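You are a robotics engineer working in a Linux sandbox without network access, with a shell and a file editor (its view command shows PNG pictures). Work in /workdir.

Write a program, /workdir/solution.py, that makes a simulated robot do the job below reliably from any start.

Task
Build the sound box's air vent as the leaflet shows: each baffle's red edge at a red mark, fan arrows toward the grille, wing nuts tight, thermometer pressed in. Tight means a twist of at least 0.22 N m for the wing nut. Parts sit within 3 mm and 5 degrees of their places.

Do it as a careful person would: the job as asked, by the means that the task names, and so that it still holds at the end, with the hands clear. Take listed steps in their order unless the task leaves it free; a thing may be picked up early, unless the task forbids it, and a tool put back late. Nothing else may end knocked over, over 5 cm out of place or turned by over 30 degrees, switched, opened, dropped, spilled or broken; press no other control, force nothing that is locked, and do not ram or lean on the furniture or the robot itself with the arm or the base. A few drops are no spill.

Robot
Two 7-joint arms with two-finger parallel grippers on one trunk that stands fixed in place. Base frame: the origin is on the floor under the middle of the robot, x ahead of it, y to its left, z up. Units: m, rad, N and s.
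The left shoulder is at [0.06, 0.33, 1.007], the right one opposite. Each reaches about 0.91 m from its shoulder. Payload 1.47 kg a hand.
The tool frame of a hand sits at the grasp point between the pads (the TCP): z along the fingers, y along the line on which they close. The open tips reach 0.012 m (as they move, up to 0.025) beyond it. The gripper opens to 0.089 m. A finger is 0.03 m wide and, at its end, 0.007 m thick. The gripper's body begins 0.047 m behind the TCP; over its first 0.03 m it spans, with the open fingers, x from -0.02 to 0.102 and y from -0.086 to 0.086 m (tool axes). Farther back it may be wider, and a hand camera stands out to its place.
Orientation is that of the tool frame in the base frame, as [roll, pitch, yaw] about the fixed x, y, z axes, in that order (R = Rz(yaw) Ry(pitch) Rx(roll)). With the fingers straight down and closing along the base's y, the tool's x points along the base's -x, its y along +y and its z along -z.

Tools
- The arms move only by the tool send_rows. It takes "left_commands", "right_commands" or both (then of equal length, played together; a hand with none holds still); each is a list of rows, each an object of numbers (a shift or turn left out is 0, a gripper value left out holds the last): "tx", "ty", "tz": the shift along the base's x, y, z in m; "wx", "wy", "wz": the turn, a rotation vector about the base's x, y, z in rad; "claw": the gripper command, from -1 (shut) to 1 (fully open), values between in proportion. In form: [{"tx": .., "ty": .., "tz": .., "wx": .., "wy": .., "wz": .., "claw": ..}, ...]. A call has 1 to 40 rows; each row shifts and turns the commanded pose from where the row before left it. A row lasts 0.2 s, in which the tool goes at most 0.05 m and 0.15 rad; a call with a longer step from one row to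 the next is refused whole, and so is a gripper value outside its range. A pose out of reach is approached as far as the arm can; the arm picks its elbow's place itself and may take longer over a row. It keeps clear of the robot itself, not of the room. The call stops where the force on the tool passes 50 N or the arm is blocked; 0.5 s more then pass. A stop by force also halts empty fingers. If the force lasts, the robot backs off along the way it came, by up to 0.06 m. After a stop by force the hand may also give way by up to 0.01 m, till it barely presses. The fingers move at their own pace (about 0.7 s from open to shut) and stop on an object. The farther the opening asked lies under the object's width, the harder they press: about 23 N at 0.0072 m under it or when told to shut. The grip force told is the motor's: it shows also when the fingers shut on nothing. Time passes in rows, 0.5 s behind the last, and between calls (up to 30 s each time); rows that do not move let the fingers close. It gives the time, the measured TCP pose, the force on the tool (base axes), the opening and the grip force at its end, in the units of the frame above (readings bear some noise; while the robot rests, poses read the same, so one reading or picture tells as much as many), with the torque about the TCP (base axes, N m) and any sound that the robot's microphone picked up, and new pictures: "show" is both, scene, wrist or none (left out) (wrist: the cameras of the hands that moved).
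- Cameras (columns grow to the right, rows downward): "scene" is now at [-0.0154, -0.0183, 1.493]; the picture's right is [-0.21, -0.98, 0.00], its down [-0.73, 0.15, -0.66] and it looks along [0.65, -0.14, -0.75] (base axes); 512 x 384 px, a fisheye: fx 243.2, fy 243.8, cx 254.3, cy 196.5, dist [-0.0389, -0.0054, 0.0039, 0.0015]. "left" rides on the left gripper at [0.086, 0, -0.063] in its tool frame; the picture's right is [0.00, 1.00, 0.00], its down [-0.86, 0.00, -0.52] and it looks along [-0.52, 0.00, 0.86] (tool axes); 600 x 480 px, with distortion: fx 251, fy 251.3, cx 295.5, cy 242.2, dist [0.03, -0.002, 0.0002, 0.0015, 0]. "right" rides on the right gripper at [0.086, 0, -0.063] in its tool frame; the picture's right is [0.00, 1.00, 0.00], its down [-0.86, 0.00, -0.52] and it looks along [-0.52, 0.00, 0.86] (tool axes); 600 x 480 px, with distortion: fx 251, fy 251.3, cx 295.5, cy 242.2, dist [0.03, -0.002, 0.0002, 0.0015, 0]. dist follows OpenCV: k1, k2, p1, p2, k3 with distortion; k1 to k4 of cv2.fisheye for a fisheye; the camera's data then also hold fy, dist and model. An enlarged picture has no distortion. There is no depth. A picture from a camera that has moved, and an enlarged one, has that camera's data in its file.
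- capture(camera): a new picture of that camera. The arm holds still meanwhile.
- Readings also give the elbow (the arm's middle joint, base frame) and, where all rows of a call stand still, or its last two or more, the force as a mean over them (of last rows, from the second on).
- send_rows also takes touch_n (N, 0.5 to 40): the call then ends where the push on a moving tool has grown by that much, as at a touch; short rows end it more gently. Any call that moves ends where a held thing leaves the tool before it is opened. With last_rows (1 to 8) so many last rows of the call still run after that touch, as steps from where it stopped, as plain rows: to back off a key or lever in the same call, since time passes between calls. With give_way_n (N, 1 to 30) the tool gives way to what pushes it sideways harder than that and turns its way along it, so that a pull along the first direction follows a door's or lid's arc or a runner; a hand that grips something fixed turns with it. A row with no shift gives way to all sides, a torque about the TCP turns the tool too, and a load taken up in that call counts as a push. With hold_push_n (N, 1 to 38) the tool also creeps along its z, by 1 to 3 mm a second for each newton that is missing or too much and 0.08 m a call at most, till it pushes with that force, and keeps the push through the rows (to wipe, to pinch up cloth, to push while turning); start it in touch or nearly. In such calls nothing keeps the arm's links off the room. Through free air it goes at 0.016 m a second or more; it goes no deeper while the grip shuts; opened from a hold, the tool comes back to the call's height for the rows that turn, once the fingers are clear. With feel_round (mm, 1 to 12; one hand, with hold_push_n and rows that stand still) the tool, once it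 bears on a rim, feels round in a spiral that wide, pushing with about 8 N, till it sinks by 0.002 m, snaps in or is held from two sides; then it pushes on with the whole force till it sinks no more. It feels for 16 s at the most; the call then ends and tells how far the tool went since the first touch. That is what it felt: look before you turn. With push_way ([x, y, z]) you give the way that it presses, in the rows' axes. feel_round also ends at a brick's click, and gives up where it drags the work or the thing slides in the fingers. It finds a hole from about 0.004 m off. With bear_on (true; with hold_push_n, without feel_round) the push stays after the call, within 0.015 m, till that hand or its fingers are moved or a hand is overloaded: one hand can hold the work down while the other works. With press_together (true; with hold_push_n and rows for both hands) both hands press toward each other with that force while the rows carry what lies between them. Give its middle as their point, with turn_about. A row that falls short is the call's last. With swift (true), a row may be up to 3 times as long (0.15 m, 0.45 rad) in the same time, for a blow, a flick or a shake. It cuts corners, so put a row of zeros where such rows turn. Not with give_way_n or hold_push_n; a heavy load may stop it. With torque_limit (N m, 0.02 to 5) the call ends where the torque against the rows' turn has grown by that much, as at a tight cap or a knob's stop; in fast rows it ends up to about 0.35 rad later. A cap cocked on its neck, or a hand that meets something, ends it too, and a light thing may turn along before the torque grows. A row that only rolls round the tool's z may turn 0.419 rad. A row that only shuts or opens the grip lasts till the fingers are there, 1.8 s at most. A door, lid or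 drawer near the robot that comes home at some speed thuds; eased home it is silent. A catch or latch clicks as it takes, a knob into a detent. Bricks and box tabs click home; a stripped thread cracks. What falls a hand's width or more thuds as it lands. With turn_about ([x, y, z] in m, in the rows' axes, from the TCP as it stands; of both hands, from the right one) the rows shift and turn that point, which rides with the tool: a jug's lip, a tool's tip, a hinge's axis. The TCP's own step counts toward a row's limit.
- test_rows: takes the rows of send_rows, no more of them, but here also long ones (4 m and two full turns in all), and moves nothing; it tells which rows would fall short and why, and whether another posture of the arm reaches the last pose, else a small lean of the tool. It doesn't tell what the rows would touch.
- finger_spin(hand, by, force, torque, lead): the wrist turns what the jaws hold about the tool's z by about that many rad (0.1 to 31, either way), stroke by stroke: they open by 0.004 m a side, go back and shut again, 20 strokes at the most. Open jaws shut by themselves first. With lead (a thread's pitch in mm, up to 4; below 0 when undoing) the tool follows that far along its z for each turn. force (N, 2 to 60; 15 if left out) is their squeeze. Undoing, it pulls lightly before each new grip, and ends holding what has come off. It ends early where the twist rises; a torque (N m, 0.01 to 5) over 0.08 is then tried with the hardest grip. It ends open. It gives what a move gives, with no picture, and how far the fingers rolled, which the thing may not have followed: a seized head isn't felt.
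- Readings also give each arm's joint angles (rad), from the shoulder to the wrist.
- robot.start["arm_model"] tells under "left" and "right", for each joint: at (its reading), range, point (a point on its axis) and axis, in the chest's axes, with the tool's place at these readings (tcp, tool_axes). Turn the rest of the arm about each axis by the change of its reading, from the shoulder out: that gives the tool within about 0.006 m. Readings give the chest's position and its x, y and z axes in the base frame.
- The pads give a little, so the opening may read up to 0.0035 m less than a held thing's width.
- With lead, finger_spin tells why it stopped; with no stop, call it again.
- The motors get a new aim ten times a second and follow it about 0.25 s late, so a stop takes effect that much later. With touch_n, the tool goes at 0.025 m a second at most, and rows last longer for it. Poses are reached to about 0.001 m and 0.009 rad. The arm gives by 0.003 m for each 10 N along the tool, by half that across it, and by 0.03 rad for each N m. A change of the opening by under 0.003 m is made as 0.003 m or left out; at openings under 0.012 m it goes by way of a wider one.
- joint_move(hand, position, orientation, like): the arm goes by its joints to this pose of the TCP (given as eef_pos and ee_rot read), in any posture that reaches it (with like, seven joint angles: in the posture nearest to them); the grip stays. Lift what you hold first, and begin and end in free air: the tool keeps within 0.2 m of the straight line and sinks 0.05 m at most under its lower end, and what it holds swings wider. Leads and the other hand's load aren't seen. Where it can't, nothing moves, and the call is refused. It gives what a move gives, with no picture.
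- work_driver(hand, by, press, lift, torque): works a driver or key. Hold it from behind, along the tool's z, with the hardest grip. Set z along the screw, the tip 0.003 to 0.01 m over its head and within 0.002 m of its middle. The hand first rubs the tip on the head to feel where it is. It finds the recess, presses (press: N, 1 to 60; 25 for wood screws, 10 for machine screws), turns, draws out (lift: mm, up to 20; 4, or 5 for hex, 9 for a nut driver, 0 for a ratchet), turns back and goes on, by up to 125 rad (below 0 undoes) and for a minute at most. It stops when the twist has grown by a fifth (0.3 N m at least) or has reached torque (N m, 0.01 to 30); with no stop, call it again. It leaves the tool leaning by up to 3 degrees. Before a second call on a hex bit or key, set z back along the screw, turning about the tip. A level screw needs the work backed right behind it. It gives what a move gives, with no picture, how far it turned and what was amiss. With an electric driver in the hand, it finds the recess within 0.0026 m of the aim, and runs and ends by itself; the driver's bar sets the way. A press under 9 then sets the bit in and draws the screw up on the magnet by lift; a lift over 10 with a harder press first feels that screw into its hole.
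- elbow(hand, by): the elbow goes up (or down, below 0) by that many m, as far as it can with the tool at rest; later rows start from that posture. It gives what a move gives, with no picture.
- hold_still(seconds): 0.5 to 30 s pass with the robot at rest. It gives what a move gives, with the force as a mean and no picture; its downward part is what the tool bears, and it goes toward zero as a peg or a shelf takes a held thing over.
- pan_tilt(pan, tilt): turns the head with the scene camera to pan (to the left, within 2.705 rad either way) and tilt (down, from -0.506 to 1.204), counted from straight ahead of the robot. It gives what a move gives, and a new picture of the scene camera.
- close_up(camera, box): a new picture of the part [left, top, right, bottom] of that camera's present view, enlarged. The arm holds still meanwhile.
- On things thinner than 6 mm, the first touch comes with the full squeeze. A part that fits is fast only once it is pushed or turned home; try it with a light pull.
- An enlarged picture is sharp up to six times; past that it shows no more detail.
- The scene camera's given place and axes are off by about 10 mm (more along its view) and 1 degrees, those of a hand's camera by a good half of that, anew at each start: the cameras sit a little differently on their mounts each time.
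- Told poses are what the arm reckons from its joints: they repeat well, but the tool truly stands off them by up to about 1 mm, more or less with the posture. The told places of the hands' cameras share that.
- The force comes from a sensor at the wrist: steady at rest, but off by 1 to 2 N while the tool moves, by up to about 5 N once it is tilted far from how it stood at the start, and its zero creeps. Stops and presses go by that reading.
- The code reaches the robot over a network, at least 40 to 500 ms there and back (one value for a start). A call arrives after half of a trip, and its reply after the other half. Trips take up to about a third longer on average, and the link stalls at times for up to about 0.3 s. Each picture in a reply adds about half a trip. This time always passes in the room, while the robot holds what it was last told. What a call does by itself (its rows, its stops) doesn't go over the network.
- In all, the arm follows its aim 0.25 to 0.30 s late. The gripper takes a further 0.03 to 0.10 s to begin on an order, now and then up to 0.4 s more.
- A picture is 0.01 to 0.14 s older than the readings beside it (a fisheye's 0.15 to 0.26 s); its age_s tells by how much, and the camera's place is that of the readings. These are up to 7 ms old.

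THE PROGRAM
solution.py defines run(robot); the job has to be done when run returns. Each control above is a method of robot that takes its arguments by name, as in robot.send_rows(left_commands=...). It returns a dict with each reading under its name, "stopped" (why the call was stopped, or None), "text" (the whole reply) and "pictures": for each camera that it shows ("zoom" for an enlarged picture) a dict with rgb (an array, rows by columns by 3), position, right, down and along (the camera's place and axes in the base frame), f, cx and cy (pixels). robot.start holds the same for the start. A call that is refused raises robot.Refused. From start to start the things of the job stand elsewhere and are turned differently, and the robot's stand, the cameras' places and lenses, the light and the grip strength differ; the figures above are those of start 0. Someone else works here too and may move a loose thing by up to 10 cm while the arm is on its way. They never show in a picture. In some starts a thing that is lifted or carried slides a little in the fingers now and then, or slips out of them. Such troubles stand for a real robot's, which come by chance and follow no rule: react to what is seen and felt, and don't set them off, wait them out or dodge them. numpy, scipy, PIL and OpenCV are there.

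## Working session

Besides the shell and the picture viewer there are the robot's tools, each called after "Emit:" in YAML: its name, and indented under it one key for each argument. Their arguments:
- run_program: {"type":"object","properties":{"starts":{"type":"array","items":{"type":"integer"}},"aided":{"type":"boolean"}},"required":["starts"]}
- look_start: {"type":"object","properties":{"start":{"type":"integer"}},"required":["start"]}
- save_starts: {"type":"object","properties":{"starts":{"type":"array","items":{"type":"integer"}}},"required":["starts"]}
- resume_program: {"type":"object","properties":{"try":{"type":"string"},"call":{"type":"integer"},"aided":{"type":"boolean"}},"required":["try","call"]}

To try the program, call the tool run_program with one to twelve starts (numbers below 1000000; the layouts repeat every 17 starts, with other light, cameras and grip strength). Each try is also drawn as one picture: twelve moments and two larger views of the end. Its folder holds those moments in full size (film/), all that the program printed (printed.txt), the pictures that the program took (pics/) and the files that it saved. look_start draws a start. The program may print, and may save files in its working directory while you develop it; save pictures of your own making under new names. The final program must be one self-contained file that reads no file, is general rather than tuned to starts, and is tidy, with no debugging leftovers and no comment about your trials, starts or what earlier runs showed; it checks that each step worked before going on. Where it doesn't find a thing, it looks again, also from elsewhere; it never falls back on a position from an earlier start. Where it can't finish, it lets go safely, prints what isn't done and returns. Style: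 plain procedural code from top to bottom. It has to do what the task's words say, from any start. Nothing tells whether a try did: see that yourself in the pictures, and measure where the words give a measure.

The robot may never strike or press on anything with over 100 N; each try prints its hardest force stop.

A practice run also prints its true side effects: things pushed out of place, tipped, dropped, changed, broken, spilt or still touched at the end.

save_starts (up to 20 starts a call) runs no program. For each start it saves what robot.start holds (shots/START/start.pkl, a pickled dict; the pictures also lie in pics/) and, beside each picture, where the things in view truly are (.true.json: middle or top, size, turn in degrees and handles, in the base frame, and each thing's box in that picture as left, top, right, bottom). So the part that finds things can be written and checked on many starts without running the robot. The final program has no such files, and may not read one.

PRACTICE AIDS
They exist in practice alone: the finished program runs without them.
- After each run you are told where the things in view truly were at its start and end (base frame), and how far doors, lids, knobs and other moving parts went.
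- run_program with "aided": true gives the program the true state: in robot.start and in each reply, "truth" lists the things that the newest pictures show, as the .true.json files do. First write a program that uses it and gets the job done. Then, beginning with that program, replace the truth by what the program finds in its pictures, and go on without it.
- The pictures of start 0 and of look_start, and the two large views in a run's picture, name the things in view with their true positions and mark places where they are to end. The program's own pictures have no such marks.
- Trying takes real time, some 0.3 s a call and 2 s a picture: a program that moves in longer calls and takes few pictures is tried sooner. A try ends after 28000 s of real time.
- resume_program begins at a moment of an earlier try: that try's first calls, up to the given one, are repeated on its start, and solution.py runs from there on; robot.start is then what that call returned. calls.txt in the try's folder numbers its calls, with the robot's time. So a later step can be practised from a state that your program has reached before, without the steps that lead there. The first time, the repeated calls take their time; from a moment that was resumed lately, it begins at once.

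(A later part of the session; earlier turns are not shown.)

```bash
cd /workdir && cat dev/p1_arm.py
```

```text
"""Builds the sound box's air vent as its leaflet shows."""
import itertools

import cv2
import numpy as np
from scipy.optimize import least_squares
from scipy.spatial.transform import Rotation

MM = 0.001
TABLE = 0.73
UP = np.array([0.0, 0.0, 1.0])
HANDS = ("right", "left")
OTHER = {"left": "right", "right": "left"}
SIDE = {"left": 1.0, "right": -1.0}
ROW = ("tx", "ty", "tz", "wx", "wy", "wz")
STILL = {"tx": 0.0}

NOW = {}      # the robot and its newest readings
AIM = {}      # hand -> the pose it was last told to take
LENS = {}     # camera -> a whole picture of it, for its focal length and size
MOUNT = {}    # camera -> its pose on what carries it
PLACE = {}    # thing -> its pose in the base frame
BUILT = {}    # part that is in its place -> its pose in the duct's frame
HELD = {}     # hand -> (thing, its pose in the tool frame)
DOUBT = {}    # part whose pose is not sure -> the point at which it was last known
HOME = {}     # thing that was moved aside -> the pose to which it goes back
FAILED = []   # the tool poses of grasps that ended in trouble


class Trouble(Exception):
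    """A step did not work."""


class Lost(Trouble):
    """A search of the whole table did not find a part."""


# ---------------------------------------------------------------- poses

def unit(v):
    v = np.asarray(v, float)
    return v / np.maximum(np.linalg.norm(v, axis=-1, keepdims=True), 1e-12)


def shift(x=0.0, y=0.0, z=0.0):
    """Pure shifts as 4x4 poses; arrays give stacks of poses."""
    p = np.stack(np.broadcast_arrays(x, y, z), -1)
    T = np.tile(np.eye(4), p.shape[:-1] + (1, 1))
    T[..., :3, 3] = p
    return T


def turn(axis, degrees):
    """Pure turns about "x", "y" or "z" as 4x4 poses."""
    a = np.radians(degrees)
    i, j = {"x": (1, 2), "y": (2, 0), "z": (0, 1)}[axis]
    T = np.tile(np.eye(4), np.shape(a) + (1, 1))
    T[..., i, i] = T[..., j, j] = np.cos(a)
    T[..., j, i] = np.sin(a)
    T[..., i, j] = -np.sin(a)
    return T


def inverse(T):
    out = np.zeros_like(T)
    out[..., :3, :3] = np.swapaxes(T[..., :3, :3], -1, -2)
    out[..., :3, 3:] = -out[..., :3, :3] @ T[..., :3, 3:]
    out[..., 3, 3] = 1.0
    return out


def carry(T, points):
    """Points (n, 3) taken through one pose or a stack of poses."""
    return points @ np.swapaxes(T[..., :3, :3], -1, -2) + T[..., None, :3, 3]


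def combine(*stacks):
    """All products of one pose out of each stack."""
    out = np.eye(4)[None]
    for stack in stacks:
        out = (out[:, None] @ np.reshape(stack, (1, -1, 4, 4))).reshape(-1, 4, 4)
    return out


def nudge(T, step):
    """T shifted by step[:3] and turned about its own origin by the rotation vector step[3:]."""
    step = np.asarray(step, float)
    out = np.tile(T, step.shape[:-1] + (1, 1))
    out[..., :3, :3] = Rotation.from_rotvec(step[..., 3:]).as_matrix() @ T[:3, :3]
    out[..., :3, 3] += step[..., :3]
    return out


def between(A, B):
    """The step that nudges A onto B."""
    return np.r_[B[:3, 3] - A[:3, 3], Rotation.from_matrix(B[:3, :3] @ A[:3, :3].T).as_rotvec()]


def apart(A, B, lever=0.05):
    """How far two poses differ, with their turn counted at the end of a lever."""
    step = between(A, B)
    return np.linalg.norm(step[:3]) + lever * np.linalg.norm(step[3:])


def heading(v):
    return np.degrees(np.arctan2(v[1], v[0]))


# ---------------------------------------------------------------- the robot's calls

def call(control, **arguments):
    reply = getattr(NOW["robot"], control)(**arguments)
    NOW.update(reply)
    for hand, (name, grip) in HELD.items():
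        PLACE[name] = tool(hand) @ grip
    return reply


def tool(hand):
    T = shift(*NOW[hand + "_eef_pos"])
    T[:3, :3] = Rotation.from_euler("xyz", NOW[hand + "_ee_rot"]).as_matrix()
    return T


def joints(hand):
    return np.array(NOW[hand + "_joint angles"], float)


def opening(hand):
    return NOW[hand + "_grip_width"]


def force(hand):
    return np.array(NOW[hand + "_contact_force"], float)


def rest():
    call("hold_still", seconds=0.5)


def send(hand, rows, **options):
    """Plays rows and keeps track of the commanded pose. Tells whether nothing stopped the hand."""
    stopped = call("send_rows", **{hand + "_commands": rows}, **options)["stopped"]
    for row in rows:
        AIM[hand] = nudge(AIM[hand], [row.get(key, 0.0) for key in ROW])
    if stopped or "hold_push_n" in options or "give_way_n" in options:
        AIM[hand] = tool(hand)
    if hand in HELD and "left the tool" in str(stopped):
        raise Trouble("the %s slipped out of the fingers" % kind(HELD[hand][0]))
    return not stopped


def rows_for(step, stride=0.03, sweep=0.12):
    count = int(max(1, np.ceil(np.linalg.norm(step[:3]) / stride), np.ceil(np.linalg.norm(step[3:]) / sweep)))
    count = min(count, 38)
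    return [dict(zip(ROW, (np.asarray(step) / count).tolist()))] * count


def glide(hand, goal, stride=0.03, **options):
    """Goes straight to a pose. Tells whether nothing stopped the hand."""
    return send(hand, rows_for(between(AIM[hand], goal), stride) + [STILL], **options)


def jaws(hand, width):
    send(hand, [{"claw": float(np.clip(width / 0.0444 - 1.0, -1.0, 1.0))}])


# ---------------------------------------------------------------- the arms' kinematics

UPPER_ARM = np.array([0.0525, 0.0, 0.293])
FOREARM = np.array([-0.0775, 0.0, 0.3425])
WRIST_TO_TOOL = np.array([-0.076, 0.0, 0.2468])
JOINT_LOW = np.array([-3.054, -2.024, -3.054, -0.052, -3.054, -1.658, -3.054])
JOINT_HIGH = np.array([3.054, 2.059, 3.054, 3.159, 3.054, 3.106, 3.054])
STRETCH = 0.646


def shoulder(hand):
    return np.array([0.06, 0.33 * SIDE[hand], 1.007])


def joint_signs(hand):
    return np.where(np.arange(7) % 2 == 0, -SIDE[hand], 1.0)


def forward(hand, q):
    """The tool's poses for postures (n, 7), and balls (centres, radii) that cover the arm."""
    q = np.degrees(np.atleast_2d(q) * joint_signs(hand)).T
    upper = shift(*shoulder(hand)) @ turn("z", q[0]) @ turn("y", q[1]) @ turn("z", q[2])
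    fore = upper @ shift(*UPPER_ARM) @ turn("y", q[3])
    wrist = fore @ shift(*FOREARM) @ turn("z", q[4]) @ turn("y", q[5])
    T = wrist @ shift(*WRIST_TO_TOOL) @ turn("z", q[6] + 180.0)
    centres = np.concatenate([
        carry(upper, np.array([[0, 0, 0], [0, 0, 0.17], UPPER_ARM])),
        carry(fore, np.array([[-0.07, 0, 0.08], [-0.0775, 0, 0.16], [-0.0775, 0, 0.25], FOREARM])),
        carry(wrist, np.array([[-0.07, 0, 0.01], [-0.076, 0, 0.06]]))], 1)
    return T, centres, np.array([0.125, 0.07, 0.085, 0.06, 0.055, 0.06, 0.07, 0.055, 0.048])


def stretch_needed(hand, T):
    """The least distance from shoulder to wrist with which tool poses can be taken."""
    axis = T[..., :3, 2]
    line = T[..., :3, 3] - WRIST_TO_TOOL[2] * axis - shoulder(hand)
    along = np.sum(line * axis, -1)
    across = np.linalg.norm(line - along[..., None] * axis, axis=-1)
    return np.hypot(along, across + WRIST_TO_TOOL[0])


def postures(hand, T):
    """All postures that give a tool pose, found for a fine series of last joint angles."""
    q7 = np.radians(np.arange(-168.0, 168.1, 2.0))
    wrist = T @ turn("z", -180.0 - np.degrees(q7)) @ shift(*-WRIST_TO_TOOL)
    line = wrist[:, :3, 3] - shoulder(hand)
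    span = np.linalg.norm(line, axis=1)
    a, b = np.linalg.norm(UPPER_ARM), np.linalg.norm(FOREARM)
    straight = np.arctan2(UPPER_ARM[0], UPPER_ARM[2]) - np.arctan2(FOREARM[0], FOREARM[2])
    q4 = straight + np.arccos(np.clip((span ** 2 - a * a - b * b) / (2 * a * b), -1, 1))
    unbend = turn("y", -np.degrees(q4))[:, :3, :3]
    local = unit(unbend @ UPPER_ARM + FOREARM)
    line = unit(line)
    hinge = wrist[:, :3, 1]
    lean = np.sum(hinge * line, 1)
    first = unit(hinge - lean[:, None] * line)
    share = -local[:, 2] * lean / np.sqrt(np.maximum(1 - lean ** 2, 1e-9))
    left_over = local[:, 0] ** 2 - share ** 2
    found = []
    for branch, flip in itertools.product((1, -1), (1, -1)):
        z = (local[:, 2:] * line + share[:, None] * first
             + branch * np.sqrt(np.maximum(left_over, 0))[:, None] * np.cross(line, first))
        x = (line - local[:, 2:] * z) / local[:, :1]
        fore = np.stack([x, np.cross(z, x), z], 2)
        U = fore @ unbend
        W = np.swapaxes(fore, 1, 2) @ wrist[:, :3, :3]
        q = np.stack([np.arctan2(flip * U[:, 1, 2], flip * U[:, 0, 2]), flip * np.arccos(np.clip(U[:, 2, 2], -1, 1)),
                      np.arctan2(flip * U[:, 2, 1], -flip * U[:, 2, 0]), q4, np.arctan2(-W[:, 0, 1], W[:, 1, 1]),
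                      np.arctan2(-W[:, 2, 0], W[:, 2, 2]), q7], 1) * joint_signs(hand)
        fine = (left_over > 0) & (span < STRETCH) & (span > 0.2) & (np.abs(q[:, 0]) < 2.0)
        found.append(q[fine & np.all((q > JOINT_LOW + 0.1) & (q < JOINT_HIGH - 0.1), 1)])
    return np.concatenate(found)


def strain(q):
    """How awkward postures are: twisted, or near the ends of the joints."""
    room = np.minimum(q - JOINT_LOW, JOINT_HIGH - q)
    return (0.5 * q[..., 2] ** 2 + 0.12 * q[..., 4] ** 2 + 4.0 * np.sum(np.maximum(0.5 - room, 0) ** 2, -1)
            + 2.0 * np.maximum(-0.8 - q[..., 5], 0))


def posture_for(hand, poses, near=None):
    """The easiest posture for the first pose from which the others are near, and its strain; else None."""
    q = postures(hand, poses[0])
    cost = strain(q)
    if near is not None:
        cost = cost + 0.1 * np.abs(q - near).sum(1)
    for T in poses[1:]:
        onward = postures(hand, T)
        if not len(q) or not len(onward):
            return None
        jump = np.abs(q[:, None] - onward[None]).max(2)
        cost = cost + np.where(jump < 0.9, jump + strain(onward), np.inf).min(1) / (len(poses) - 1)
    order = np.argsort(cost)[:12]
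    order = order[np.isfinite(cost[order])]
    if not len(order):
        return None
    _, centres, radii = forward(hand, q[order])
    order = order[clearance(centres, radii) > 0.01]
    return (q[order[0]], cost[order[0]]) if len(order) else None


# ---------------------------------------------------------------- keeping clear

ROOMY = 0.05    # wider gaps count as this one


def fingertip(width):
    """How far the fingers reach beyond the TCP at an opening."""
    return np.sqrt(0.05 ** 2 - (width / 2 - 0.0105) ** 2) - 0.025


def hand_balls(width):
    """Balls (centres, radii) in the tool frame that cover fingers, gripper and camera."""
    half, tip = width / 2 / MM, fingertip(width) / MM
    balls = [(94, 0, -79, 19), (70, 0, -98, 9), (50, 0, -111, 9), (-42, 0, -100, 27),
             (0, 0, -135, 44), (0, 0, -170, 50)]
    for s in (1, -1):
        balls += [(x, s * (half + 3.5), tip - z, 3.5) for x in (-11.5, -4, 4, 11.5) for z in (3.5, 11, 19, 27, 35)]
        balls += [(x, s * (half + 7), tip - z, 6) for x in (-4, 4) for z in (16, 28)]
        balls += [(x, s * (half + 9), tip - 44, 8) for x in (-7, 7)]
        balls += [(0, s * (half + 22), tip - 60, 13), (0, s * (0.75 * half + 41), -44 - 0.5 * half, 12)]
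        balls += [(0, s * y, z, r) for y, z, r in ((10, -45, 15), (11, -66, 24), (32, -66, 24), (22, -100, 32))]
    balls = np.array(balls) * MM
    return balls[:, :3], balls[:, 3]


def clearance(centres, radii, skip=()):
    """For each set of balls (k, n, 3): the least gap to the table and to the things on it."""
    gap = np.full(len(centres), ROOMY) if "table" in skip else (centres[..., 2] - radii).min(1) - TABLE
    carried = [name for name, _ in HELD.values()]
    for name, T in PLACE.items():
        if name not in skip and name not in carried:
            gap = np.minimum(gap, gap_to(name, T, centres, radii))
    return gap


def gap_to(name, T, centres, radii):
    solids, hull = shape(name)["solids"], carry(T, shape(name)["hull"])
    radii = np.broadcast_to(radii, centres.shape[:2])
    near = np.ones(radii.shape, bool)
    for k, (low, high) in enumerate(zip(hull.min(0), hull.max(0))):
        near &= np.abs(centres[..., k] - (low + high) / 2) < radii + (high - low) / 2 + ROOMY
    gap = np.full(radii.shape, ROOMY)
    local = ((centres[near] - T[:3, 3]) @ T[:3, :3]).T[:, None]
    over = np.maximum(solids[:, 0].T[..., None] - local, local - solids[:, 1].T[..., None])
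    gap[near] = (np.sqrt(np.sum(np.maximum(over, 0) ** 2, 0)) + np.minimum(over.max(0), 0)).min(0) - radii[near]
    return gap.min(1)


def hand_and_load(hand):
    points, sizes = hand_balls(opening(hand))
    if hand in HELD:
        name, grip = HELD[hand]
        load = carry(grip, shape(name)["hull"])
        points, sizes = np.r_[points, load], np.r_[sizes, np.full(len(load), 2 * MM)]
    return points, sizes


def arm_balls(hand, q):
    """Balls that cover arm, hand and load in each of the postures."""
    (T, centres, radii), (points, sizes) = forward(hand, q), hand_and_load(hand)
    return np.concatenate([centres, carry(T, points)], 1), np.r_[radii, sizes]


def arms_gap(hand, q, other_q):
    centres, radii = arm_balls(hand, q)
    others, sizes = arm_balls(OTHER[hand], other_q)
    return np.array([(np.linalg.norm(c[:, None] - others[0], axis=2) - radii[:, None] - sizes).min() for c in centres])


def freedom(hand, way):
    """What share of the wanted room the arm has on a way through postures. Near its ends less is wanted."""
    q = np.concatenate([np.linspace(a, b, int(np.abs(b - a).max() / 0.06) + 8) for a, b in zip(way, way[1:])])
    gap = np.minimum(clearance(*arm_balls(hand, q)), arms_gap(hand, q, joints(OTHER[hand])))
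    tcp = forward(hand, q)[0][:, :3, 3]
    for share in (1.0, 0.7, 0.5, 0.3):
        wanted = [gap[k] - 0.25 * abs(gap[k]) + 0.1 * share ** 2 * np.linalg.norm(tcp - tcp[k], axis=1) for k in (0, -1)]
        if np.all(gap >= np.minimum(np.min(wanted, 0), 0.025 * share)):
            return share
    return 0.0


def joint_move(hand, end):
    """Moves the arm by its joints. Tells whether the robot took the order."""
    T = forward(hand, end)[0][0]
    try:
        reply = call("joint_move", hand=hand, position=T[:3, 3].tolist(), like=end.tolist(),
                     orientation=Rotation.from_matrix(T[:3, :3]).as_euler("xyz").tolist())
    except NOW["robot"].Refused:
        return False
    if reply["stopped"]:
        rest()
        AIM[hand] = tool(hand)
        raise Trouble("the %s arm was stopped: %s" % (hand, reply["stopped"]))
    AIM[hand] = T
    return True


def swing(hand, end):
    """Follows the straight way in the joints, in pieces that bow only a little."""
    start = joints(hand)
    line = forward(hand, np.linspace(start, end, 13))[0][:, :3, 3]
    bow = line - np.linspace(line[0], line[-1], 13)
    if np.linalg.norm(bow, axis=1).max() > 0.1 or bow[:, 2].min() < -0.03 or not joint_move(hand, end):
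        if np.abs(end - start).max() < 0.1:
            raise Trouble("the %s arm found no way" % hand)
        swing(hand, (start + end) / 2)
        swing(hand, end)


def drawn_back(hand, q, height):
    """A posture like q with the tool higher up and, where need be, nearer to the shoulder."""
    T = forward(hand, q)[0][0]
    inward = unit((shoulder(hand) - T[:3, 3]) * [1, 1, 0])
    for back in (0.0, 0.02, 0.05, 0.1, 0.15):
        options = postures(hand, shift(*(height * UP + back * inward)) @ T)
        if len(options):
            return options[np.argmin(np.abs(options - q).sum(1))]
    return q


def draw_clear(hand):
    """Lifts a load straight up, or draws an empty hand straight back, till it has room."""
    way, room = (UP, 0.04) if hand in HELD else (-AIM[hand][:3, 2], 0.015)
    lengths = np.arange(0.0, 0.13, 0.01)
    poses = shift(*np.outer(way, lengths)) @ AIM[hand]
    points, sizes = hand_and_load(hand)
    worth = np.minimum(clearance(carry(poses, points), sizes), room) - 0.05 * lengths
    best = np.argmax(worth - (stretch_needed(hand, poses) > STRETCH - 0.01))
    if best:
        glide(hand, poses[best], 0.015)


def ways_between(hand, start, end):
    """Ways from one posture to another, the plainest first."""
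    for rises in sorted(itertools.product((0, 0.06, 0.14, 0.25), repeat=2), key=sum):
        yield [start] + [drawn_back(hand, q, rise) for q, rise in zip((start, end), rises) if rise] + [end]
    chance = np.random.default_rng(int(NOW["time"]))
    for rises in chance.uniform(0.02, 0.25, (60, 3)):
        middle = np.clip(chance.normal((start + end) / 2, 0.3), JOINT_LOW + 0.2, JOINT_HIGH - 0.2)
        yield [start] + [drawn_back(hand, q, rise) for q, rise in zip((start, middle, end), rises)] + [end]


def travel(hand, end):
    """Takes the arm to a posture through free air."""
    if np.abs(joints(hand) - end).max() < 0.01:
        return
    draw_clear(hand)
    best, most = None, 0.0
    for way in ways_between(hand, joints(hand), end):
        share = freedom(hand, way)
        if share > most:
            best, most = way, share
        if most == 1.0:
            break
    if not best:
        raise Trouble("no free way for the %s arm" % hand)
    for q in best[1:]:
        swing(hand, q)
    rest()


def pointing_down(yaw):
    """The tool pointing down, with its camera on the side that yaw names."""
    return turn("z", yaw) @ turn("x", 180.0)


def park(hand):
    """Takes the arm to its own side, out of the way, with its camera looking toward the middle of the table."""
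    q = postures(hand, shift(0.30, 0.60 * SIDE[hand], 1.06) @ pointing_down(115.0 * SIDE[hand]) @ turn("y", -20.0))
    travel(hand, q[np.argmin(strain(q))])
    if hand not in HELD and opening(hand) < 0.085:
        jaws(hand, 0.089)
```

```bash
cd /workdir && cat dev/p9_job.py dev/p8_handle.py
```

```text
# ---------------------------------------------------------------- the job

def is_at(name, seat, within, lever=0.0):
    return name in PLACE and min(apart(T, PLACE["duct"] @ seat, lever) for T in PLACE[name] @ symmetries(name)) < within


def confirm(name, hand, seat):
    """Checks that a part that was let go sits in its seat, and counts it as built in."""
    PLACE[name] = PLACE["duct"] @ seat
    if not follow(name, close_view(hand, around(name, 0.015)), 1.5) or not is_at(name, seat, 4.5 * MM, 0.01):
        raise Trouble("the %s does not sit in its place" % kind(name))
    BUILT[name] = seat


def stud_stretch(poses):
    """How far an upright hand has to stretch for the farther stud, with the duct at each of the poses."""
    return np.max([np.min([stretch_needed(hand, poses @ shift(x * MM, 0, 0.187) @ pointing_down(0.0)) for hand in HANDS], 0)
                   for x in STUDS], 0)


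def draw_duct_near():
    """Slides the duct a little toward the robot, if a stud is too far off for turning a nut on it."""
    if "lid" in BUILT or stud_stretch(PLACE["duct"]) < 0.624:
        return
    steps = np.array(list(itertools.product(np.arange(-0.14, 0.001, 0.005), np.arange(-0.06, 0.061, 0.01), [0], [0], [0],
                                            np.radians(np.arange(-16, 17, 2)))))
    goals = nudge(PLACE["duct"], steps[np.argsort(np.linalg.norm(steps * [1, 1, 1, 0, 0, 0.2], axis=1))])
    if not slide("duct", goals[stud_stretch(goals) < 0.615][:400]):
        raise Trouble("there is no room to draw the duct within reach")
    if not follow("duct", close_view("scene", around("duct", 0.02))) or stud_stretch(PLACE["duct"]) > 0.624:
        raise Trouble("the duct did not come along")


def put_in(names, seats, lift):
    for name, seat in itertools.product(names, seats):
        if is_at(name, seat, 3 * MM, 0.01):
            BUILT[name] = seat
            return
    plan = fetch(names, seats, lift)
    put_down(plan)
    confirm(plan["name"], plan["hand"], plan["seat"])


def put_in_plate(names, x, yaws):
    put_in(names, shift(x * MM, 0, (9 + PLATES[kind(names[0])][1]) * MM) @ turn("z", yaws), 0.105)


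def put_on_lid():
    put_in(["lid"], shift(z=[0.105]), 0.03)
    SHAPES["duct"] = shape("closed duct")
    for name in BUILT:
        del PLACE[name]


def wrist_angle(hand):
    return joints(hand)[6] * joint_signs(hand)[6]


def roll(hand, angle, sink=0.0, **options):
    """Turns the upright hand clockwise, as seen from above."""
    return send(hand, rows_for(np.array([0, 0, -sink, 0, 0, -angle]), sweep=0.4) + [STILL], **options)


def sight_stud(plan):
    """Where a stud's top is, by two pictures half a turn of the wrist apart."""
    sight_duct(plan)
    hand, stud, views = plan["hand"], PLACE["duct"] @ plan["seat"], []
    glide(hand, hand_pose(plan, plan["lift"]))
    first = wrist_angle(hand)
    for angle in (np.pi / 2, -np.pi / 2):
        roll(hand, angle - wrist_angle(hand))
        views.append(close_view(hand, around("stud", 0.01, stud)))
    roll(hand, first - wrist_angle(hand))
    return fit("stud", stud, views, play((1.5, 1.5, 1.0), 0))[0]


def caught(hand):
    """Whether the held nut stays on its stud under a light pull."""
    height = tool(hand)[2, 3]
    if not send(hand, [{"tz": 0.5 * MM}] * 8 + [STILL], touch_n=2):
        send(hand, [{"tz": 1.2 * MM}, STILL, STILL])
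    return tool(hand)[2, 3] < height + 0.25 * MM


def find_thread(plan):
    """Sets the held nut on its stud, in wider and wider rings round where that was seen."""
    hand, stud = plan["hand"], sight_stud(plan)
    at = shift(*(stud - AIM[hand] @ HELD[hand][1])[:3, 3]) @ AIM[hand]
    for radius, count in ((0.0, 1), (1.1, 4), (2.2, 8), (3.6, 12)):
        for angle in spread(0, 2 * np.pi, 2 * np.pi / count):
            spot = at @ shift(radius * MM * np.cos(angle), radius * MM * np.sin(angle))
            if glide(hand, shift(z=4 * MM) @ spot, 0.003, touch_n=4) and glide(hand, shift(z=-6 * MM) @ spot, 0.001, touch_n=3):
                raise Trouble("the wing nut went past its stud")
            check_hold(plan)
            at[2, 3] = tool(hand)[2, 3]
            if caught(hand):
                return
    raise Trouble("the wing nut does not find its stud")


def pull_tight(hand):
    """Turns on slowly. Tells whether the twist has grown well past what counts as tight."""
    for _ in range(16):
        send(hand, [{"wz": -0.03}] * 2 + [STILL] * 2)
        if NOW[hand + "_wrist_torque"][2] > 0.35:
            return True
    return False


def run_down(plan):
    """Turns a nut down its stud by half turns of the wrist till it is tight."""
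    hand, seated = plan["hand"], TABLE + 0.114 + plan["grasp"][2, 3]
    plan["fast"] = True
    send(hand, [{"tz": -1.5 * MM}])
    height = tool(hand)[2, 3]
    for _ in range(24):
        if wrist_angle(hand) > 1.0:
            height = np.clip(height - 0.35 * MM, seated + 1.5 * MM, seated + 7 * MM)
            jaws(hand, 0.048)
            roll(hand, -np.pi, tool(hand)[2, 3] - height)
            jaws(hand, 0.0)
            check_hold(plan)
        if not roll(hand, np.pi / 2 - wrist_angle(hand), 0.4 * MM, torque_limit=0.12) and pull_tight(hand):
            return
    raise Trouble("the wing nut does not get tight")


def nut_seat(name, x, z):
    """A place on a stud, with the heading that a nut has now."""
    return shift(x * MM, 0, z * MM) @ turn("z", heading(PLACE[name][:, 0]) - heading(PLACE["duct"][:, 0]))


def next_stud():
    """A stud on which a nut has been started, and that nut; else the free stud farthest from the loose nuts."""
    free = [x for x in STUDS if not any(name in BUILT and is_at(name, shift(x * MM, 0, 0.12), 0.02) for name in NUTS)]
    loose = [name for name in NUTS if name not in BUILT]
    for x, name in itertools.product(free, loose):
        if is_at(name, shift(x * MM, 0, 0.12), 8 * MM):
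            return x, name
    return max(free, key=lambda x: apart(PLACE["duct"] @ shift(x * MM), PLACE[loose[0]], 0.0)), None


def screw_on_nut():
    x, name = next_stud()
    if not name:
        plan = fetch(NUTS, shift(x * MM, 0, 0.12) @ turn("z", np.arange(0, 360, 30)), 0.03)
        find_thread(plan)
        let_go(plan)
        name = plan["name"]
        PLACE[name] = PLACE["duct"] @ nut_seat(name, x, 119.5)
    both_wings = [(shift(z=36.5 * MM) @ pointing_down(np.array([0.0, 180.0])), 3 * MM, 17 * MM, 0.0)]
    plan = best_option(grasp_options(name, PLACE[name], None, [PLACE[name]], 0.0, both_wings))
    if not plan or not take_hold(plan):
        raise Trouble("the wing nut on the stud could not be gripped")
    run_down(plan)
    let_go(plan)
    confirm(name, plan["hand"], nut_seat(name, x, 114))


def press_in_thermometer():
    seat = shift(THERMOMETER_HOLE * MM, 0, 0.126)
    if not is_at("thermometer", seat, 8 * MM):
        put_down(fetch(["thermometer"], shift(z=7 * MM) @ seat @ turn("z", np.arange(0, 360, 30)), 0.065))
    PLACE["thermometer"] = PLACE["duct"] @ seat
    hand, at = reach_for("thermometer", PLACE["thermometer"][:3, 3] + 6 * MM * UP, [0, 5, 10, 15])
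    if not hand:
        raise Trouble("no hand reaches the thermometer's dial")
    glide(hand, shift(z=-3 * MM) @ at, 0.002, touch_n=3)
    pressed = abs(tool(hand)[2, 3] - at[2, 3] - 3 * MM) < 5.5 * MM
    if pressed:
        send(hand, [STILL] * 30, hold_push_n=30, push_way=[0, 0, -1])
        pressed = "snap" in str(NOW.get("heard")) or (force(hand)[2] > 25 and tool(hand)[2, 3] < at[2, 3] + 3.5 * MM)
    glide(hand, shift(z=LIFT) @ at)
    jaws(hand, 0.089)
    if not pressed:
        raise Trouble("the thermometer did not go home")
    confirm("thermometer", hand, seat)


def tidy_up():
    """Slides back what was moved aside."""
    for name in list(HOME):
        if name not in PLACE or not slide(name, [HOME[name]]):
            raise Trouble("the %s does not go back" % name)
        del HOME[name]


STEPS = ([("the %s is not in its slot" % name, put_in_plate, ([name], x, [0.0] if name == "fan" else [0.0, 180.0]))
          for name, x in SLOTS.items()]
         + [("a baffle is not in its slot", put_in_plate, (BAFFLES, x, [90.0 - 90.0 * wall])) for x, wall in RED_MARKS]
         + [("the lid is not on", put_on_lid, ())]
         + [("a wing nut is not tight", screw_on_nut, ())] * len(STUDS)
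         + [("the thermometer is not pressed in", press_in_thermometer, ()),
            ("the nut holder may be out of its place", tidy_up, ())])


def start_afresh(attempt):
    """Frees the hands and looks at everything anew."""
    empty_hands()
    plan = NOW.pop("plan", None)
    if plan and plan["name"] in PLACE:
        FAILED.append(plan["from"] @ plan["grasp"])
        DOUBT.setdefault(plan["name"], middle_of(plan["name"]))
    if not NOW.get("calibrated"):
        calibrate(attempt)
    survey()


def persist(step, arguments, tries=10):
    """Does a step, and after trouble tries it again. Tells whether it is done."""
    for attempt in range(tries):
        try:
            if attempt or not PLACE:
                start_afresh(attempt)
            else:
                tidy_up()
            for name in PARTS:
                if name not in BUILT and (name in DOUBT or name not in PLACE):
                    look_for(name)
            draw_duct_near()
            step(*arguments)
            return True
        except (Trouble, NOW["robot"].Refused) as trouble:
            print("Trouble:", trouble)
            if isinstance(trouble, Lost) and attempt > 1:
                break
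    return False


def stand_back():
    for step, arguments in [(empty_hands, ())] * 2 + [(park, (hand,)) for hand in HANDS]:
        try:
            step(*arguments)
        except (Trouble, NOW["robot"].Refused) as trouble:
            print("Trouble:", trouble)


def run(robot):
    NOW.update(robot.start, robot=robot)
    LENS.update(robot.start["pictures"])
    MOUNT["scene"] = np.eye(4)
    for hand in HANDS:
        AIM[hand], MOUNT[hand] = tool(hand), inverse(tool(hand)) @ told_pose(LENS[hand])
    left = list(STEPS)
    while left and persist(*left[0][1:]):
        left.pop(0)
    stand_back()
    print("Not done: " + "; ".join(text for text, _, _ in left) if left else "The air vent is built.")
# ---------------------------------------------------------------- picking up and putting down

def go_near(hand, poses, higher=0.0):
    """Takes the hand through free air to the first of some poses, in a posture that suits the others too."""
    found = posture_for(hand, poses, joints(hand))
    if not found:
        raise Trouble("the %s hand does not reach" % hand)
    travel(hand, drawn_back(hand, found[0], higher))


def holds(hand, width):
    return -4.5 * MM < opening(hand) - width < 2.5 * MM and opening(hand) > 1.5 * MM


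def close_on(plan):
    """Goes the last stretch to a grasp and shuts the fingers."""
    name, hand, at = plan["name"], plan["hand"], plan["from"] @ plan["grasp"]
    if glide(hand, at @ shift(z=-0.045), touch_n=6):
        glide(hand, at @ shift(z=5 * MM * plan["shallow"]), 0.004, touch_n=4)
    if (inverse(tool(hand)) @ at)[2, 3] > 3.5 * MM:
        glide(hand, at @ shift(z=-APPROACH))
        raise Trouble("the fingers met something on their way to the %s" % kind(name))
    send(hand, [{"claw": -1.0}, STILL])
    if plan.get("anyhow"):
        plan["width"] = opening(hand)
    if not holds(hand, plan["width"]):
        jaws(hand, plan["width"] + plan["room"])
        glide(hand, at @ shift(z=-APPROACH))
        raise Trouble("the fingers did not close on the %s" % kind(name))
    off = (inverse(tool(hand)) @ at)[:3, 3]
    HELD[hand], NOW["plan"] = (name, shift(off[0], 0, off[2]) @ inverse(plan["grasp"])), plan


def take_hold(plan):
    """Looks at a thing from close by and grips it. Tells whether it stood as the plan has it."""
    name, hand, grasp = plan["name"], plan["hand"], plan["grasp"]
    PLACE[name], NOW["plan"] = plan["from"], plan
    at, before, lifted = waypoints(PLACE[name] @ grasp, APPROACH, LIFT)
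    park(OTHER[hand])
    draw_clear(hand)
    jaws(hand, plan["width"] + plan["room"])
    go_near(hand, [before, at, lifted])
    if not follow(name, close_view(hand, around(name, 0.015))):
        raise Trouble("the %s is not where it was" % kind(name))
    if apart(at, PLACE[name] @ grasp) > 0.012:
        return False
    if not plan["base"] and not plan.get("taker"):
        plan["seat"] = nudge(plan["seat"], between(plan["from"], PLACE[name]) * [1, 1, 0, 0, 0, 1])
    plan["from"] = PLACE[name]
    close_on(plan)
    return True


def check_hold(plan):
    if not holds(plan["hand"], plan["width"]):
        raise Trouble("the %s slipped out of the fingers" % kind(plan["name"]))


def let_go(plan):
    hand = plan["hand"]
    HELD.pop(hand)
    jaws(hand, plan["width"] + 10 * MM)
    glide(hand, AIM[hand] @ shift(z=-RETREAT), 0.01)


def hand_pose(plan, height=0.0):
    """The tool's pose with which the held thing is at a height above its seat."""
    return shift(z=height) @ pose_of(plan["base"]) @ plan["seat"] @ inverse(HELD[plan["hand"]][1])


def bring(plan):
    """Lifts the held thing and takes it above its seat, with height to spare in case it has slid in the fingers."""
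    hand = plan["hand"]
    free = glide(hand, shift(z=LIFT) @ AIM[hand], 0.005, touch_n=12)
    check_hold(plan)
    if not free:
        raise Trouble("the %s does not come free" % kind(plan["name"]))
    at, behind_it, above = waypoints(hand_pose(plan), RETREAT, plan["lift"])
    go_near(hand, [above, at, behind_it], 0.025)
    check_hold(plan)


def sight_duct(plan):
    """Checks where the duct stands under the held thing. If it has been moved, finds it and goes there."""
    for _ in range(3):
        if plan["name"] == "lid":
            there = anchor(close_view("scene", around("duct", 0.03)), "duct")
        else:
            there = follow("duct", close_view(plan["hand"], square(hand_pose(plan)[:3, 3], 0.3)))
        if there:
            return
        survey()
        bring(plan)
    raise Trouble("the duct is not where it was")


def sight_load(plan):
    """Measures how the held thing sits in the fingers, unless they hide it."""
    name, hand = plan["name"], plan["hand"]
    if name in NUTS:
        return
    views = [close_view(hand, around(name, 0.025))]
    for camera in (OTHER[hand], "scene") if plan["base"] else ():
        view = close_view(camera, np.r_[around(name, 0.03), around("duct", 0.0)])
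        if anchor(view, "duct"):
            views.append(view)
    sag = 5.0 if plan["shallow"] else 0.6
    T, merit = match(name, PLACE[name], views, play((3, 0.4, 3), (sag, 3, 0.6), tool(hand)))
    if merit < 0.75:
        slid, more = match(name, shift(z=-6 * MM) @ T, views, play((8, 0.4, 10), (sag, 8, 0.6), tool(hand)), 12)
        T = slid if more > 1.1 * merit else T
    HELD[hand] = name, inverse(tool(hand)) @ T


def lower(plan):
    """Lowers the held thing till it bears. Gives the height above its seat at which it does."""
    hand = plan["hand"]
    if glide(hand, hand_pose(plan, plan["lift"] - 2 * MM), 0.004, touch_n=5):
        glide(hand, hand_pose(plan, -3 * MM), 0.003, touch_n=5)
    check_hold(plan)
    return tool(hand)[2, 3] - hand_pose(plan)[2, 3]


def put_down(plan):
    """Sets the held thing into its seat. Where it bears too high, tries again, then a little to each side."""
    for x, y in ((0, 0), (0, 0), (0, 2.5), (0, -2.5), (2, 0), (-2, 0), (0, 5), (0, -5)):
        if plan["base"]:
            sight_duct(plan)
        sight_load(plan)
        if lower(dict(plan, seat=plan["seat"] @ shift(x * MM, y * MM))) < (3 if plan["base"] else 14) * MM:
            return let_go(plan)
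        glide(plan["hand"], hand_pose(plan, plan["lift"] + 0.01), 0.01)
    raise Trouble("the %s does not go down into its place" % kind(plan["name"]))


def hand_over(plan):
    """Has the other hand take the held thing. Gives the plan by which that hand holds it."""
    taker = plan["taker"]
    glide(plan["hand"], hand_pose(plan))
    sight_load(plan)
    taker["from"] = PLACE[plan["name"]] @ inverse(plan["seat"]) @ taker["from"]
    at, before, lifted = waypoints(taker["from"] @ taker["grasp"], APPROACH, LIFT)
    jaws(taker["hand"], taker["width"] + taker["room"])
    go_near(taker["hand"], [before, at, lifted])
    close_on(taker)
    let_go(plan)
    park(plan["hand"])
    return taker


def empty_hands():
    """Puts what a hand still holds back where it came from or, failing that, straight down."""
    for hand, (name, _) in list(HELD.items()):
        plan = dict(NOW["plan"], base=None, seat=NOW["plan"]["from"], lift=LIFT)
        if holds(hand, plan["width"]) and not plan.get("fast"):
            try:
                if apart(tool(hand), hand_pose(plan)) > 0.01:
                    bring(plan)
                    sight_load(plan)
                    lower(plan)
            except Trouble as trouble:
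                print("Trouble:", trouble)
            if holds(hand, plan["width"]):
                glide(hand, shift(z=TABLE - AIM[hand][2, 3]) @ AIM[hand], 0.005, touch_n=4)
        if not holds(hand, plan["width"]):
            DOUBT[name] = PLACE.pop(name)[:3, 3]
        let_go(plan)


def riders_on(name):
    """The parts that go along when a thing is slid."""
    edge = shape(name)["hull"].max(0)[:2]
    return [part for part in PARTS if part in PLACE and np.all(np.abs(carry(inverse(PLACE[name]), middle_of(part)[None])[0, :2]) < edge)]


def slide(name, goals):
    """Slides the duct or the nut holder to the first of some poses to which the way is free. Tells whether there was one."""
    riders, start = riders_on(name), PLACE[name]
    for goal in goals:
        way = nudge(PLACE[name], np.linspace(0, between(PLACE[name], goal), 8))
        gap = clearance(carry(way, shape(name)["hull"]), 0.0, [name, "table"] + riders)
        plan = gap.min() >= min(gap[0] - MM, 8 * MM) and best_option(grasp_options(name, PLACE[name], None, [goal], 0.0))
        if plan and take_hold(plan):
            plan["fast"] = True
            glide(plan["hand"], hand_pose(plan), 0.003)
            let_go(plan)
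            PLACE.update({part: PLACE[name] @ inverse(start) @ PLACE[part] for part in riders})
            return True
    return False


def make_room(point):
    """Slides the nut holder aside if it may hem in a part that fell at a point. Tells whether it did."""
    name = "nut holder"
    if name not in PLACE or name in HOME or gap_to(name, PLACE[name], np.r_[point[:2], TABLE][None, None], 0.07)[0] > 0:
        return False
    home = PLACE[name]
    steps = carry(turn("z", np.arange(0, 360, 15)), np.outer([0.04, 0.08, 0.12, 0.16], [1, 0, 0])).reshape(-1, 3)
    goals = shift(*steps.T) @ home
    hulls = carry(goals, shape(name)["hull"])
    room = np.minimum(clearance(hulls, 0.02, [name, "table"] + riders_on(name)), inside_table(hulls).min(1))
    order = np.argsort(-room - 0.2 * np.linalg.norm(steps, axis=1))
    if slide(name, goals[order[room[order] > -0.012]]):
        HOME[name] = home
    return name in HOME


def reach_for(name, point, leans, step=np.zeros(3)):
    """Takes shut fingers above a point of a thing, with room for a step. Gives the hand and its pose there, or None."""
    tips = combine(shift(*point), turn("z", np.arange(0, 360, 30)), turn("x", leans), pointing_down(np.arange(0, 360, 90)),
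                   shift(z=-fingertip(0.0)))
    options = []
    for hand in HANDS:
        costs = np.mean([grasp_cost(hand, name, shift(*part) @ PLACE[name], inverse(PLACE[name]) @ tips, 0.0, 0.0, LIFT)
                         for part in np.linspace(0 * step, step, 6)], 0)
        costs += 0.7 * failures_at(tips) + np.abs(tips[:, :3, 0] @ unit(step)) + 2 * np.any(step) * np.abs(tips[:, 2, 0])
        options += [(cost, hand, tip) for cost, tip in zip(costs, tips) if np.isfinite(cost)]
    for _, hand, at in sorted(options, key=lambda option: option[0]):
        poses = [shift(z=LIFT) @ at, at, shift(*step) @ at]
        found = posture_for(hand, poses)
        if found and found[1] < 1.5 + 5 * np.linalg.norm(step):
            park(OTHER[hand])
            jaws(hand, 0.0)
            go_near(hand, poses)
            return hand, at
    return None, None


def drag_out(name):
    """Draws a fallen thing to where there is more room to take it, with the fingertips behind it or else on top of it."""
    middle, hull = middle_of(name), carry(PLACE[name], shape(name)["hull"])
    hull[:, 2] = np.maximum(hull[:, 2], hull[:, 2].min() + 4.5 * MM)
    steps = carry(turn("z", np.arange(0, 360, 10)), np.outer([0.03, 0.06, 0.09, 0.13, 0.17], [1, 0, 0])).reshape(-1, 3)
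    gaps = np.array([clearance(hull + share * steps[:, None], 0.0, [name, "table"]) for share in np.linspace(0, 1, 9)])
    room = np.minimum(clearance((middle + steps)[:, None] + 0.1 * UP, 0.07, [name, "table"]), gaps[-1])
    worth = np.minimum(room, 0.025) - 0.1 * np.linalg.norm(steps, axis=1) - np.maximum(middle[0] + steps[:, 0] - 0.68, 0)
    worth += np.random.default_rng(len(FAILED)).uniform(0, 0.004, len(steps))
    fine = ((gaps.min(0) > min(gaps[0, 0], 0) - 2 * MM) & (inside_table(hull + steps[:, None]).min(1) > 0.03)
            & (middle[2] < TABLE + 0.04))
    steps = steps[fine][np.argsort(-worth[fine])]
    for some in (steps[:8], steps[8:24]):
        for share, step in itertools.product((1.0, 0.75, 0.5, 0.0), some):
            back = share * (np.max((middle - hull) @ unit(step)) + 0.017) * unit(step)
            stroke = step + share * 0.008 * unit(step)
            hand, at = reach_for(name, middle - back + 8 * MM * UP, [0, 15, 30, 45], stroke)
            if hand:
                DOUBT[name] = middle + step / 2
                FAILED.append(at)
                if not glide(hand, shift(z=-0.024) @ at, 0.003, touch_n=3):
                    send(hand, [STILL] * 2 + rows_for(np.r_[stroke, 0, 0, 0], 0.005), hold_push_n=3, push_way=[0, 0, -1])
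                glide(hand, shift(z=LIFT) @ AIM[hand])
                PLACE[name] = shift(*step) @ PLACE[name]
                return
    raise Trouble("no hand can bring the %s to its place" % kind(name))


def fetch(names, seats, lift):
    """Brings one of the things above a seat in the duct, a fallen one first. Gives the plan by which it is held."""
    loose = [name for name in names if name not in BUILT]
    for _ in range(6):
        fallen = [name for name in loose if len(loose) > 1 and abs(PLACE[name][2, 2]) < 0.98]
        plan = choose_route(fallen, seats, lift) or choose_route([name for name in loose if name not in fallen], seats, lift)
        if not plan:
            name = (fallen or loose)[0]
            if not make_room(middle_of(name)):
                drag_out(name)
            look_for(name)
        elif take_hold(plan):
            bring(plan)
            if plan.get("taker"):
                plan = hand_over(plan)
                bring(plan)
            if plan["base"]:
                return plan
            put_down(plan)
            PLACE[plan["name"]] = settled(plan["name"], plan["seat"])
            if plan["shallow"]:
                look_for(plan["name"])
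    raise Trouble("the %s could not be taken the right way" % kind(names[0]))
```

```bash
cd /workdir && cat tools/mk.sh && (export OMP_NUM_THREADS=1; (timeout 560 python tools/fake.py 0 1 2 3 4 5 6 7 8 > /tmp/f1.txt 2>&1 &) ; timeout 560 python tools/fake.py 9 10 11 12 13 14 15 16 > /tmp/f2.txt 2>&1; sleep 5; tail -30 /tmp/f1.txt | cut -c1-200; tail -30 /tmp/f2.txt | cut -c1-200)
```

```text
#!/bin/bash
cd /workdir; cat dev/p*.py "$@" > solution.py; python3 -m pyflakes solution.py 2>/dev/null | grep -v "redefinition\|imported but" ; python3 -m py_compile solution.py
0 0:r15/15(0.7) | 1:r15/15(0.4) | 2:r15/15(0.9) | 3:r5/5(0.7) | 4:l30/30(2.2) | 5:l35/35(2.7) | 6:l20/20(0.9) | 7:r10/10(0.4) | 8:r20/20(1.4) l0/0(0.5) | 9:r30/30(1.3) r0/0(0.4) | 10:r33/40(1.5)  20s
1 0:r0/0(0.7) | 1:r5/5(0.4) JUMP2.2-bring | 2:r5/5(0.8) | 3:r0/0(0.3) | 4:r5/5(0.5) | 5:r20/20(0.6) | 6:l0/0(0.3) | 7:r0/0(0.2) | 8:r0/0(0.4) | 9:r0/0(0.4) | 10:r23/50(1.5)  23s
2 0:r0/0(0.7) | 1:r15/15(1.3) | 2:r20/20(1.8) JUMP1.1-close_on | 3:l25/25(0.9) | 4:l15/15(0.8) | 5:l15/15(0.5) | 6:l5/5(0.5) | 7:r5/5(0.2) | 8:r0/0(0.8) l0/0(0.4) | 9:r0/0(0.4) | 10:r19/70(2.4)  25s
3 0:r0/0(0.7) | 1:r0/0(0.3) | 2:r5/5(0.8) | 3:r5/5(0.6) | 4:r10/10(0.9) | 5:r20/20(1.0) | 6:l15/15(0.5) JUMP0.6-close_on | 7:r5/5(0.3) JUMP0.6-close_on JUMP0.7-draw_clear | 8:r0/0(0.4) | 9:r0/0(0.4) |
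4 0:r0/0(0.7) | 1:r20/20(0.6) | 2:r30/30(1.3) | 3:l10/10(0.6) | 4:l5/5(0.4) | 5:l5/5(0.3) | 6:l0/0(0.3) | 7:l0/0(0.2) | 8:r0/0(0.9) l0/0(0.4) | 9:r0/0(0.4) | 10:r20/13(2.0) l33/40(1.4)  32s
5 0:r15/15(0.7) | 1:r25/25(0.9) | 2:r30/30(1.4) | 3:l25/25(2.4) | 4:l15/15(1.0) | 5:l20/20(0.8) | 6:l10/10(0.3) | 7:l20/20(0.7) | 8:r0/0(0.8) l0/0(0.3) | 9:r0/0(0.5) | 10:r33/40(1.8)  19s
6 0:r5/5(0.7) | 1:r25/25(0.7) | 2:r30/30(1.4) JUMP0.7-draw_clear | 3:l30/30(2.1) | 4:l20/20(1.1) | 5:l20/20(1.0) JUMP0.7-bring | 6:l10/10(0.4) JUMP1.2-draw_clear | 7:l20/20(0.7) | 8:r0/0(0.8) l0/0(0.3
7 0:r0/0(0.7) | 1:r0/0(1.2) | 2:r10/10(0.9) | 3:r10/10(0.5) | 4:r5/5(0.6) | 5:r15/15(0.4) | 6:l15/15(0.5) | 7:r0/0(0.2) | 8:r0/0(1.0) | 9:r0/0(0.4) | 10:r9/10(0.3)  20s
8 0:r0/0(0.7) | 1:r0/0(0.3) | 2:r5/5(0.8) JUMP0.9-close_on | 3:r20/20(1.5) | 4:l20/20(0.9) | 5:l20/20(1.0) | 6:l10/10(0.4) | 7:r0/0(0.2) | 8:r0/0(0.4) | 9:r0/0(0.4) | 10:r34/9(2.5) l33/40(1.4)  25s
9 0:r15/15(0.7) | 1:r30/30(1.5) | 2:r40/40(2.3) | 3:l70/65(8.7) >r55/10(2.0) 75s | 4:l10/10(1.8) | 5:l20/20(0.7) | 6:l15/15(0.4) | 7:l20/20(1.0) | 8:r20/20(1.0) l0/0(0.3) | 9:r0/0(0.8) | 10:r17/9(1.7)
10 0:r0/0(0.7) | 1:r0/0(0.3) | 2:r0/0(0.7) | 3:r10/10(0.7) | 4:l0/0(0.3) | 5:l10/10(0.4) | 6:l5/5(0.4) | 7:r0/0(0.2) | 8:r0/0(0.4) | 9:r0/0(0.4) | 10:r25/50(1.7)  22s
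11 0:r0/0(0.7) | 1:r10/10(0.3) | 2:r10/10(0.8) | 3:r0/0(0.8) | 4:l15/15(0.9) | 5:l15/15(0.9) | 6:l5/5(0.3) | 7:r0/0(0.2) | 8:r0/0(0.8) | 9:r0/0(0.4) | 10:r17/9(1.9) r43/30(1.5)  36s
12 0:r0/0(0.7) | 1:r15/15(0.5) | 2:r15/15(1.1) JUMP0.8-close_on | 3:l20/20(1.4) | 4:l15/15(0.7) | 5:l20/20(0.6) | 6:l5/5(0.3) | 7:r0/0(0.2) | 8:r0/0(0.8) l0/0(0.4) | 9:r0/0(0.4) | 10:r17/9(2.2) l33/40
13 0:r0/0(0.7) | 1:r5/5(0.3) | 2:r5/5(0.8) | 3:r10/10(1.2) | 4:l20/20(1.3) | 5:r20/20(0.9) | 6:l20/20(0.6) | 7:r0/0(0.2) | 8:r0/0(0.6) | 9:r0/0(0.3) | 10:r19/70(2.6)  19s
14 0:r25/25(1.2) | 1:r0/0(0.3) | 2:r0/0(0.7) | 3:l5/5(0.3) | 4:l10/10(0.4) | 5:l15/15(0.8) | 6:l20/20(1.0) | 7:r5/5(0.2) | 8:r10/10(0.8) l0/0(0.4) | 9:r0/0(0.3) | 10:r50/49(5.1) r23/50(1.5)  26s
15 0:r0/0(0.7) | 1:r0/0(0.3) | 2:r5/5(0.8) | 3:r5/5(0.5) | 4:r5/5(0.9) | 5:l20/20(1.0) JUMP1.3-close_on | 6:l5/5(0.3) JUMP0.7-close_on | 7:r0/0(0.3) | 8:r0/0(0.4) | 9:r0/0(0.4) | 10:r34/40(1.7)  18s
16 0:r0/0(0.8) | 1:r0/0(0.3) | 2:r0/0(0.8) | 3:r0/0(0.3) | 4:l20/20(0.8) | 5:r0/0(0.8) | 6:l5/5(0.4) | 7:r5/5(0.3) JUMP0.9-close_on | 8:r0/0(0.4) | 9:r0/0(0.4) | 10:r33/40(1.5)  16s
```

```bash
cd /workdir && tools/mk.sh && wc solution.py && cp solution.py sol_042.py && rm -rf dev_042 && cp -r dev dev_042; df -h /workdir | tail -1; free -m
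```

```text
  2094  13667 101624 solution.py
/dev/vda        252G  8.6G   73G  11% /
               total        used        free      shared  buff/cache   available
Mem:            3984         361        3398          13         471        3623
Swap:              0           0           0
```

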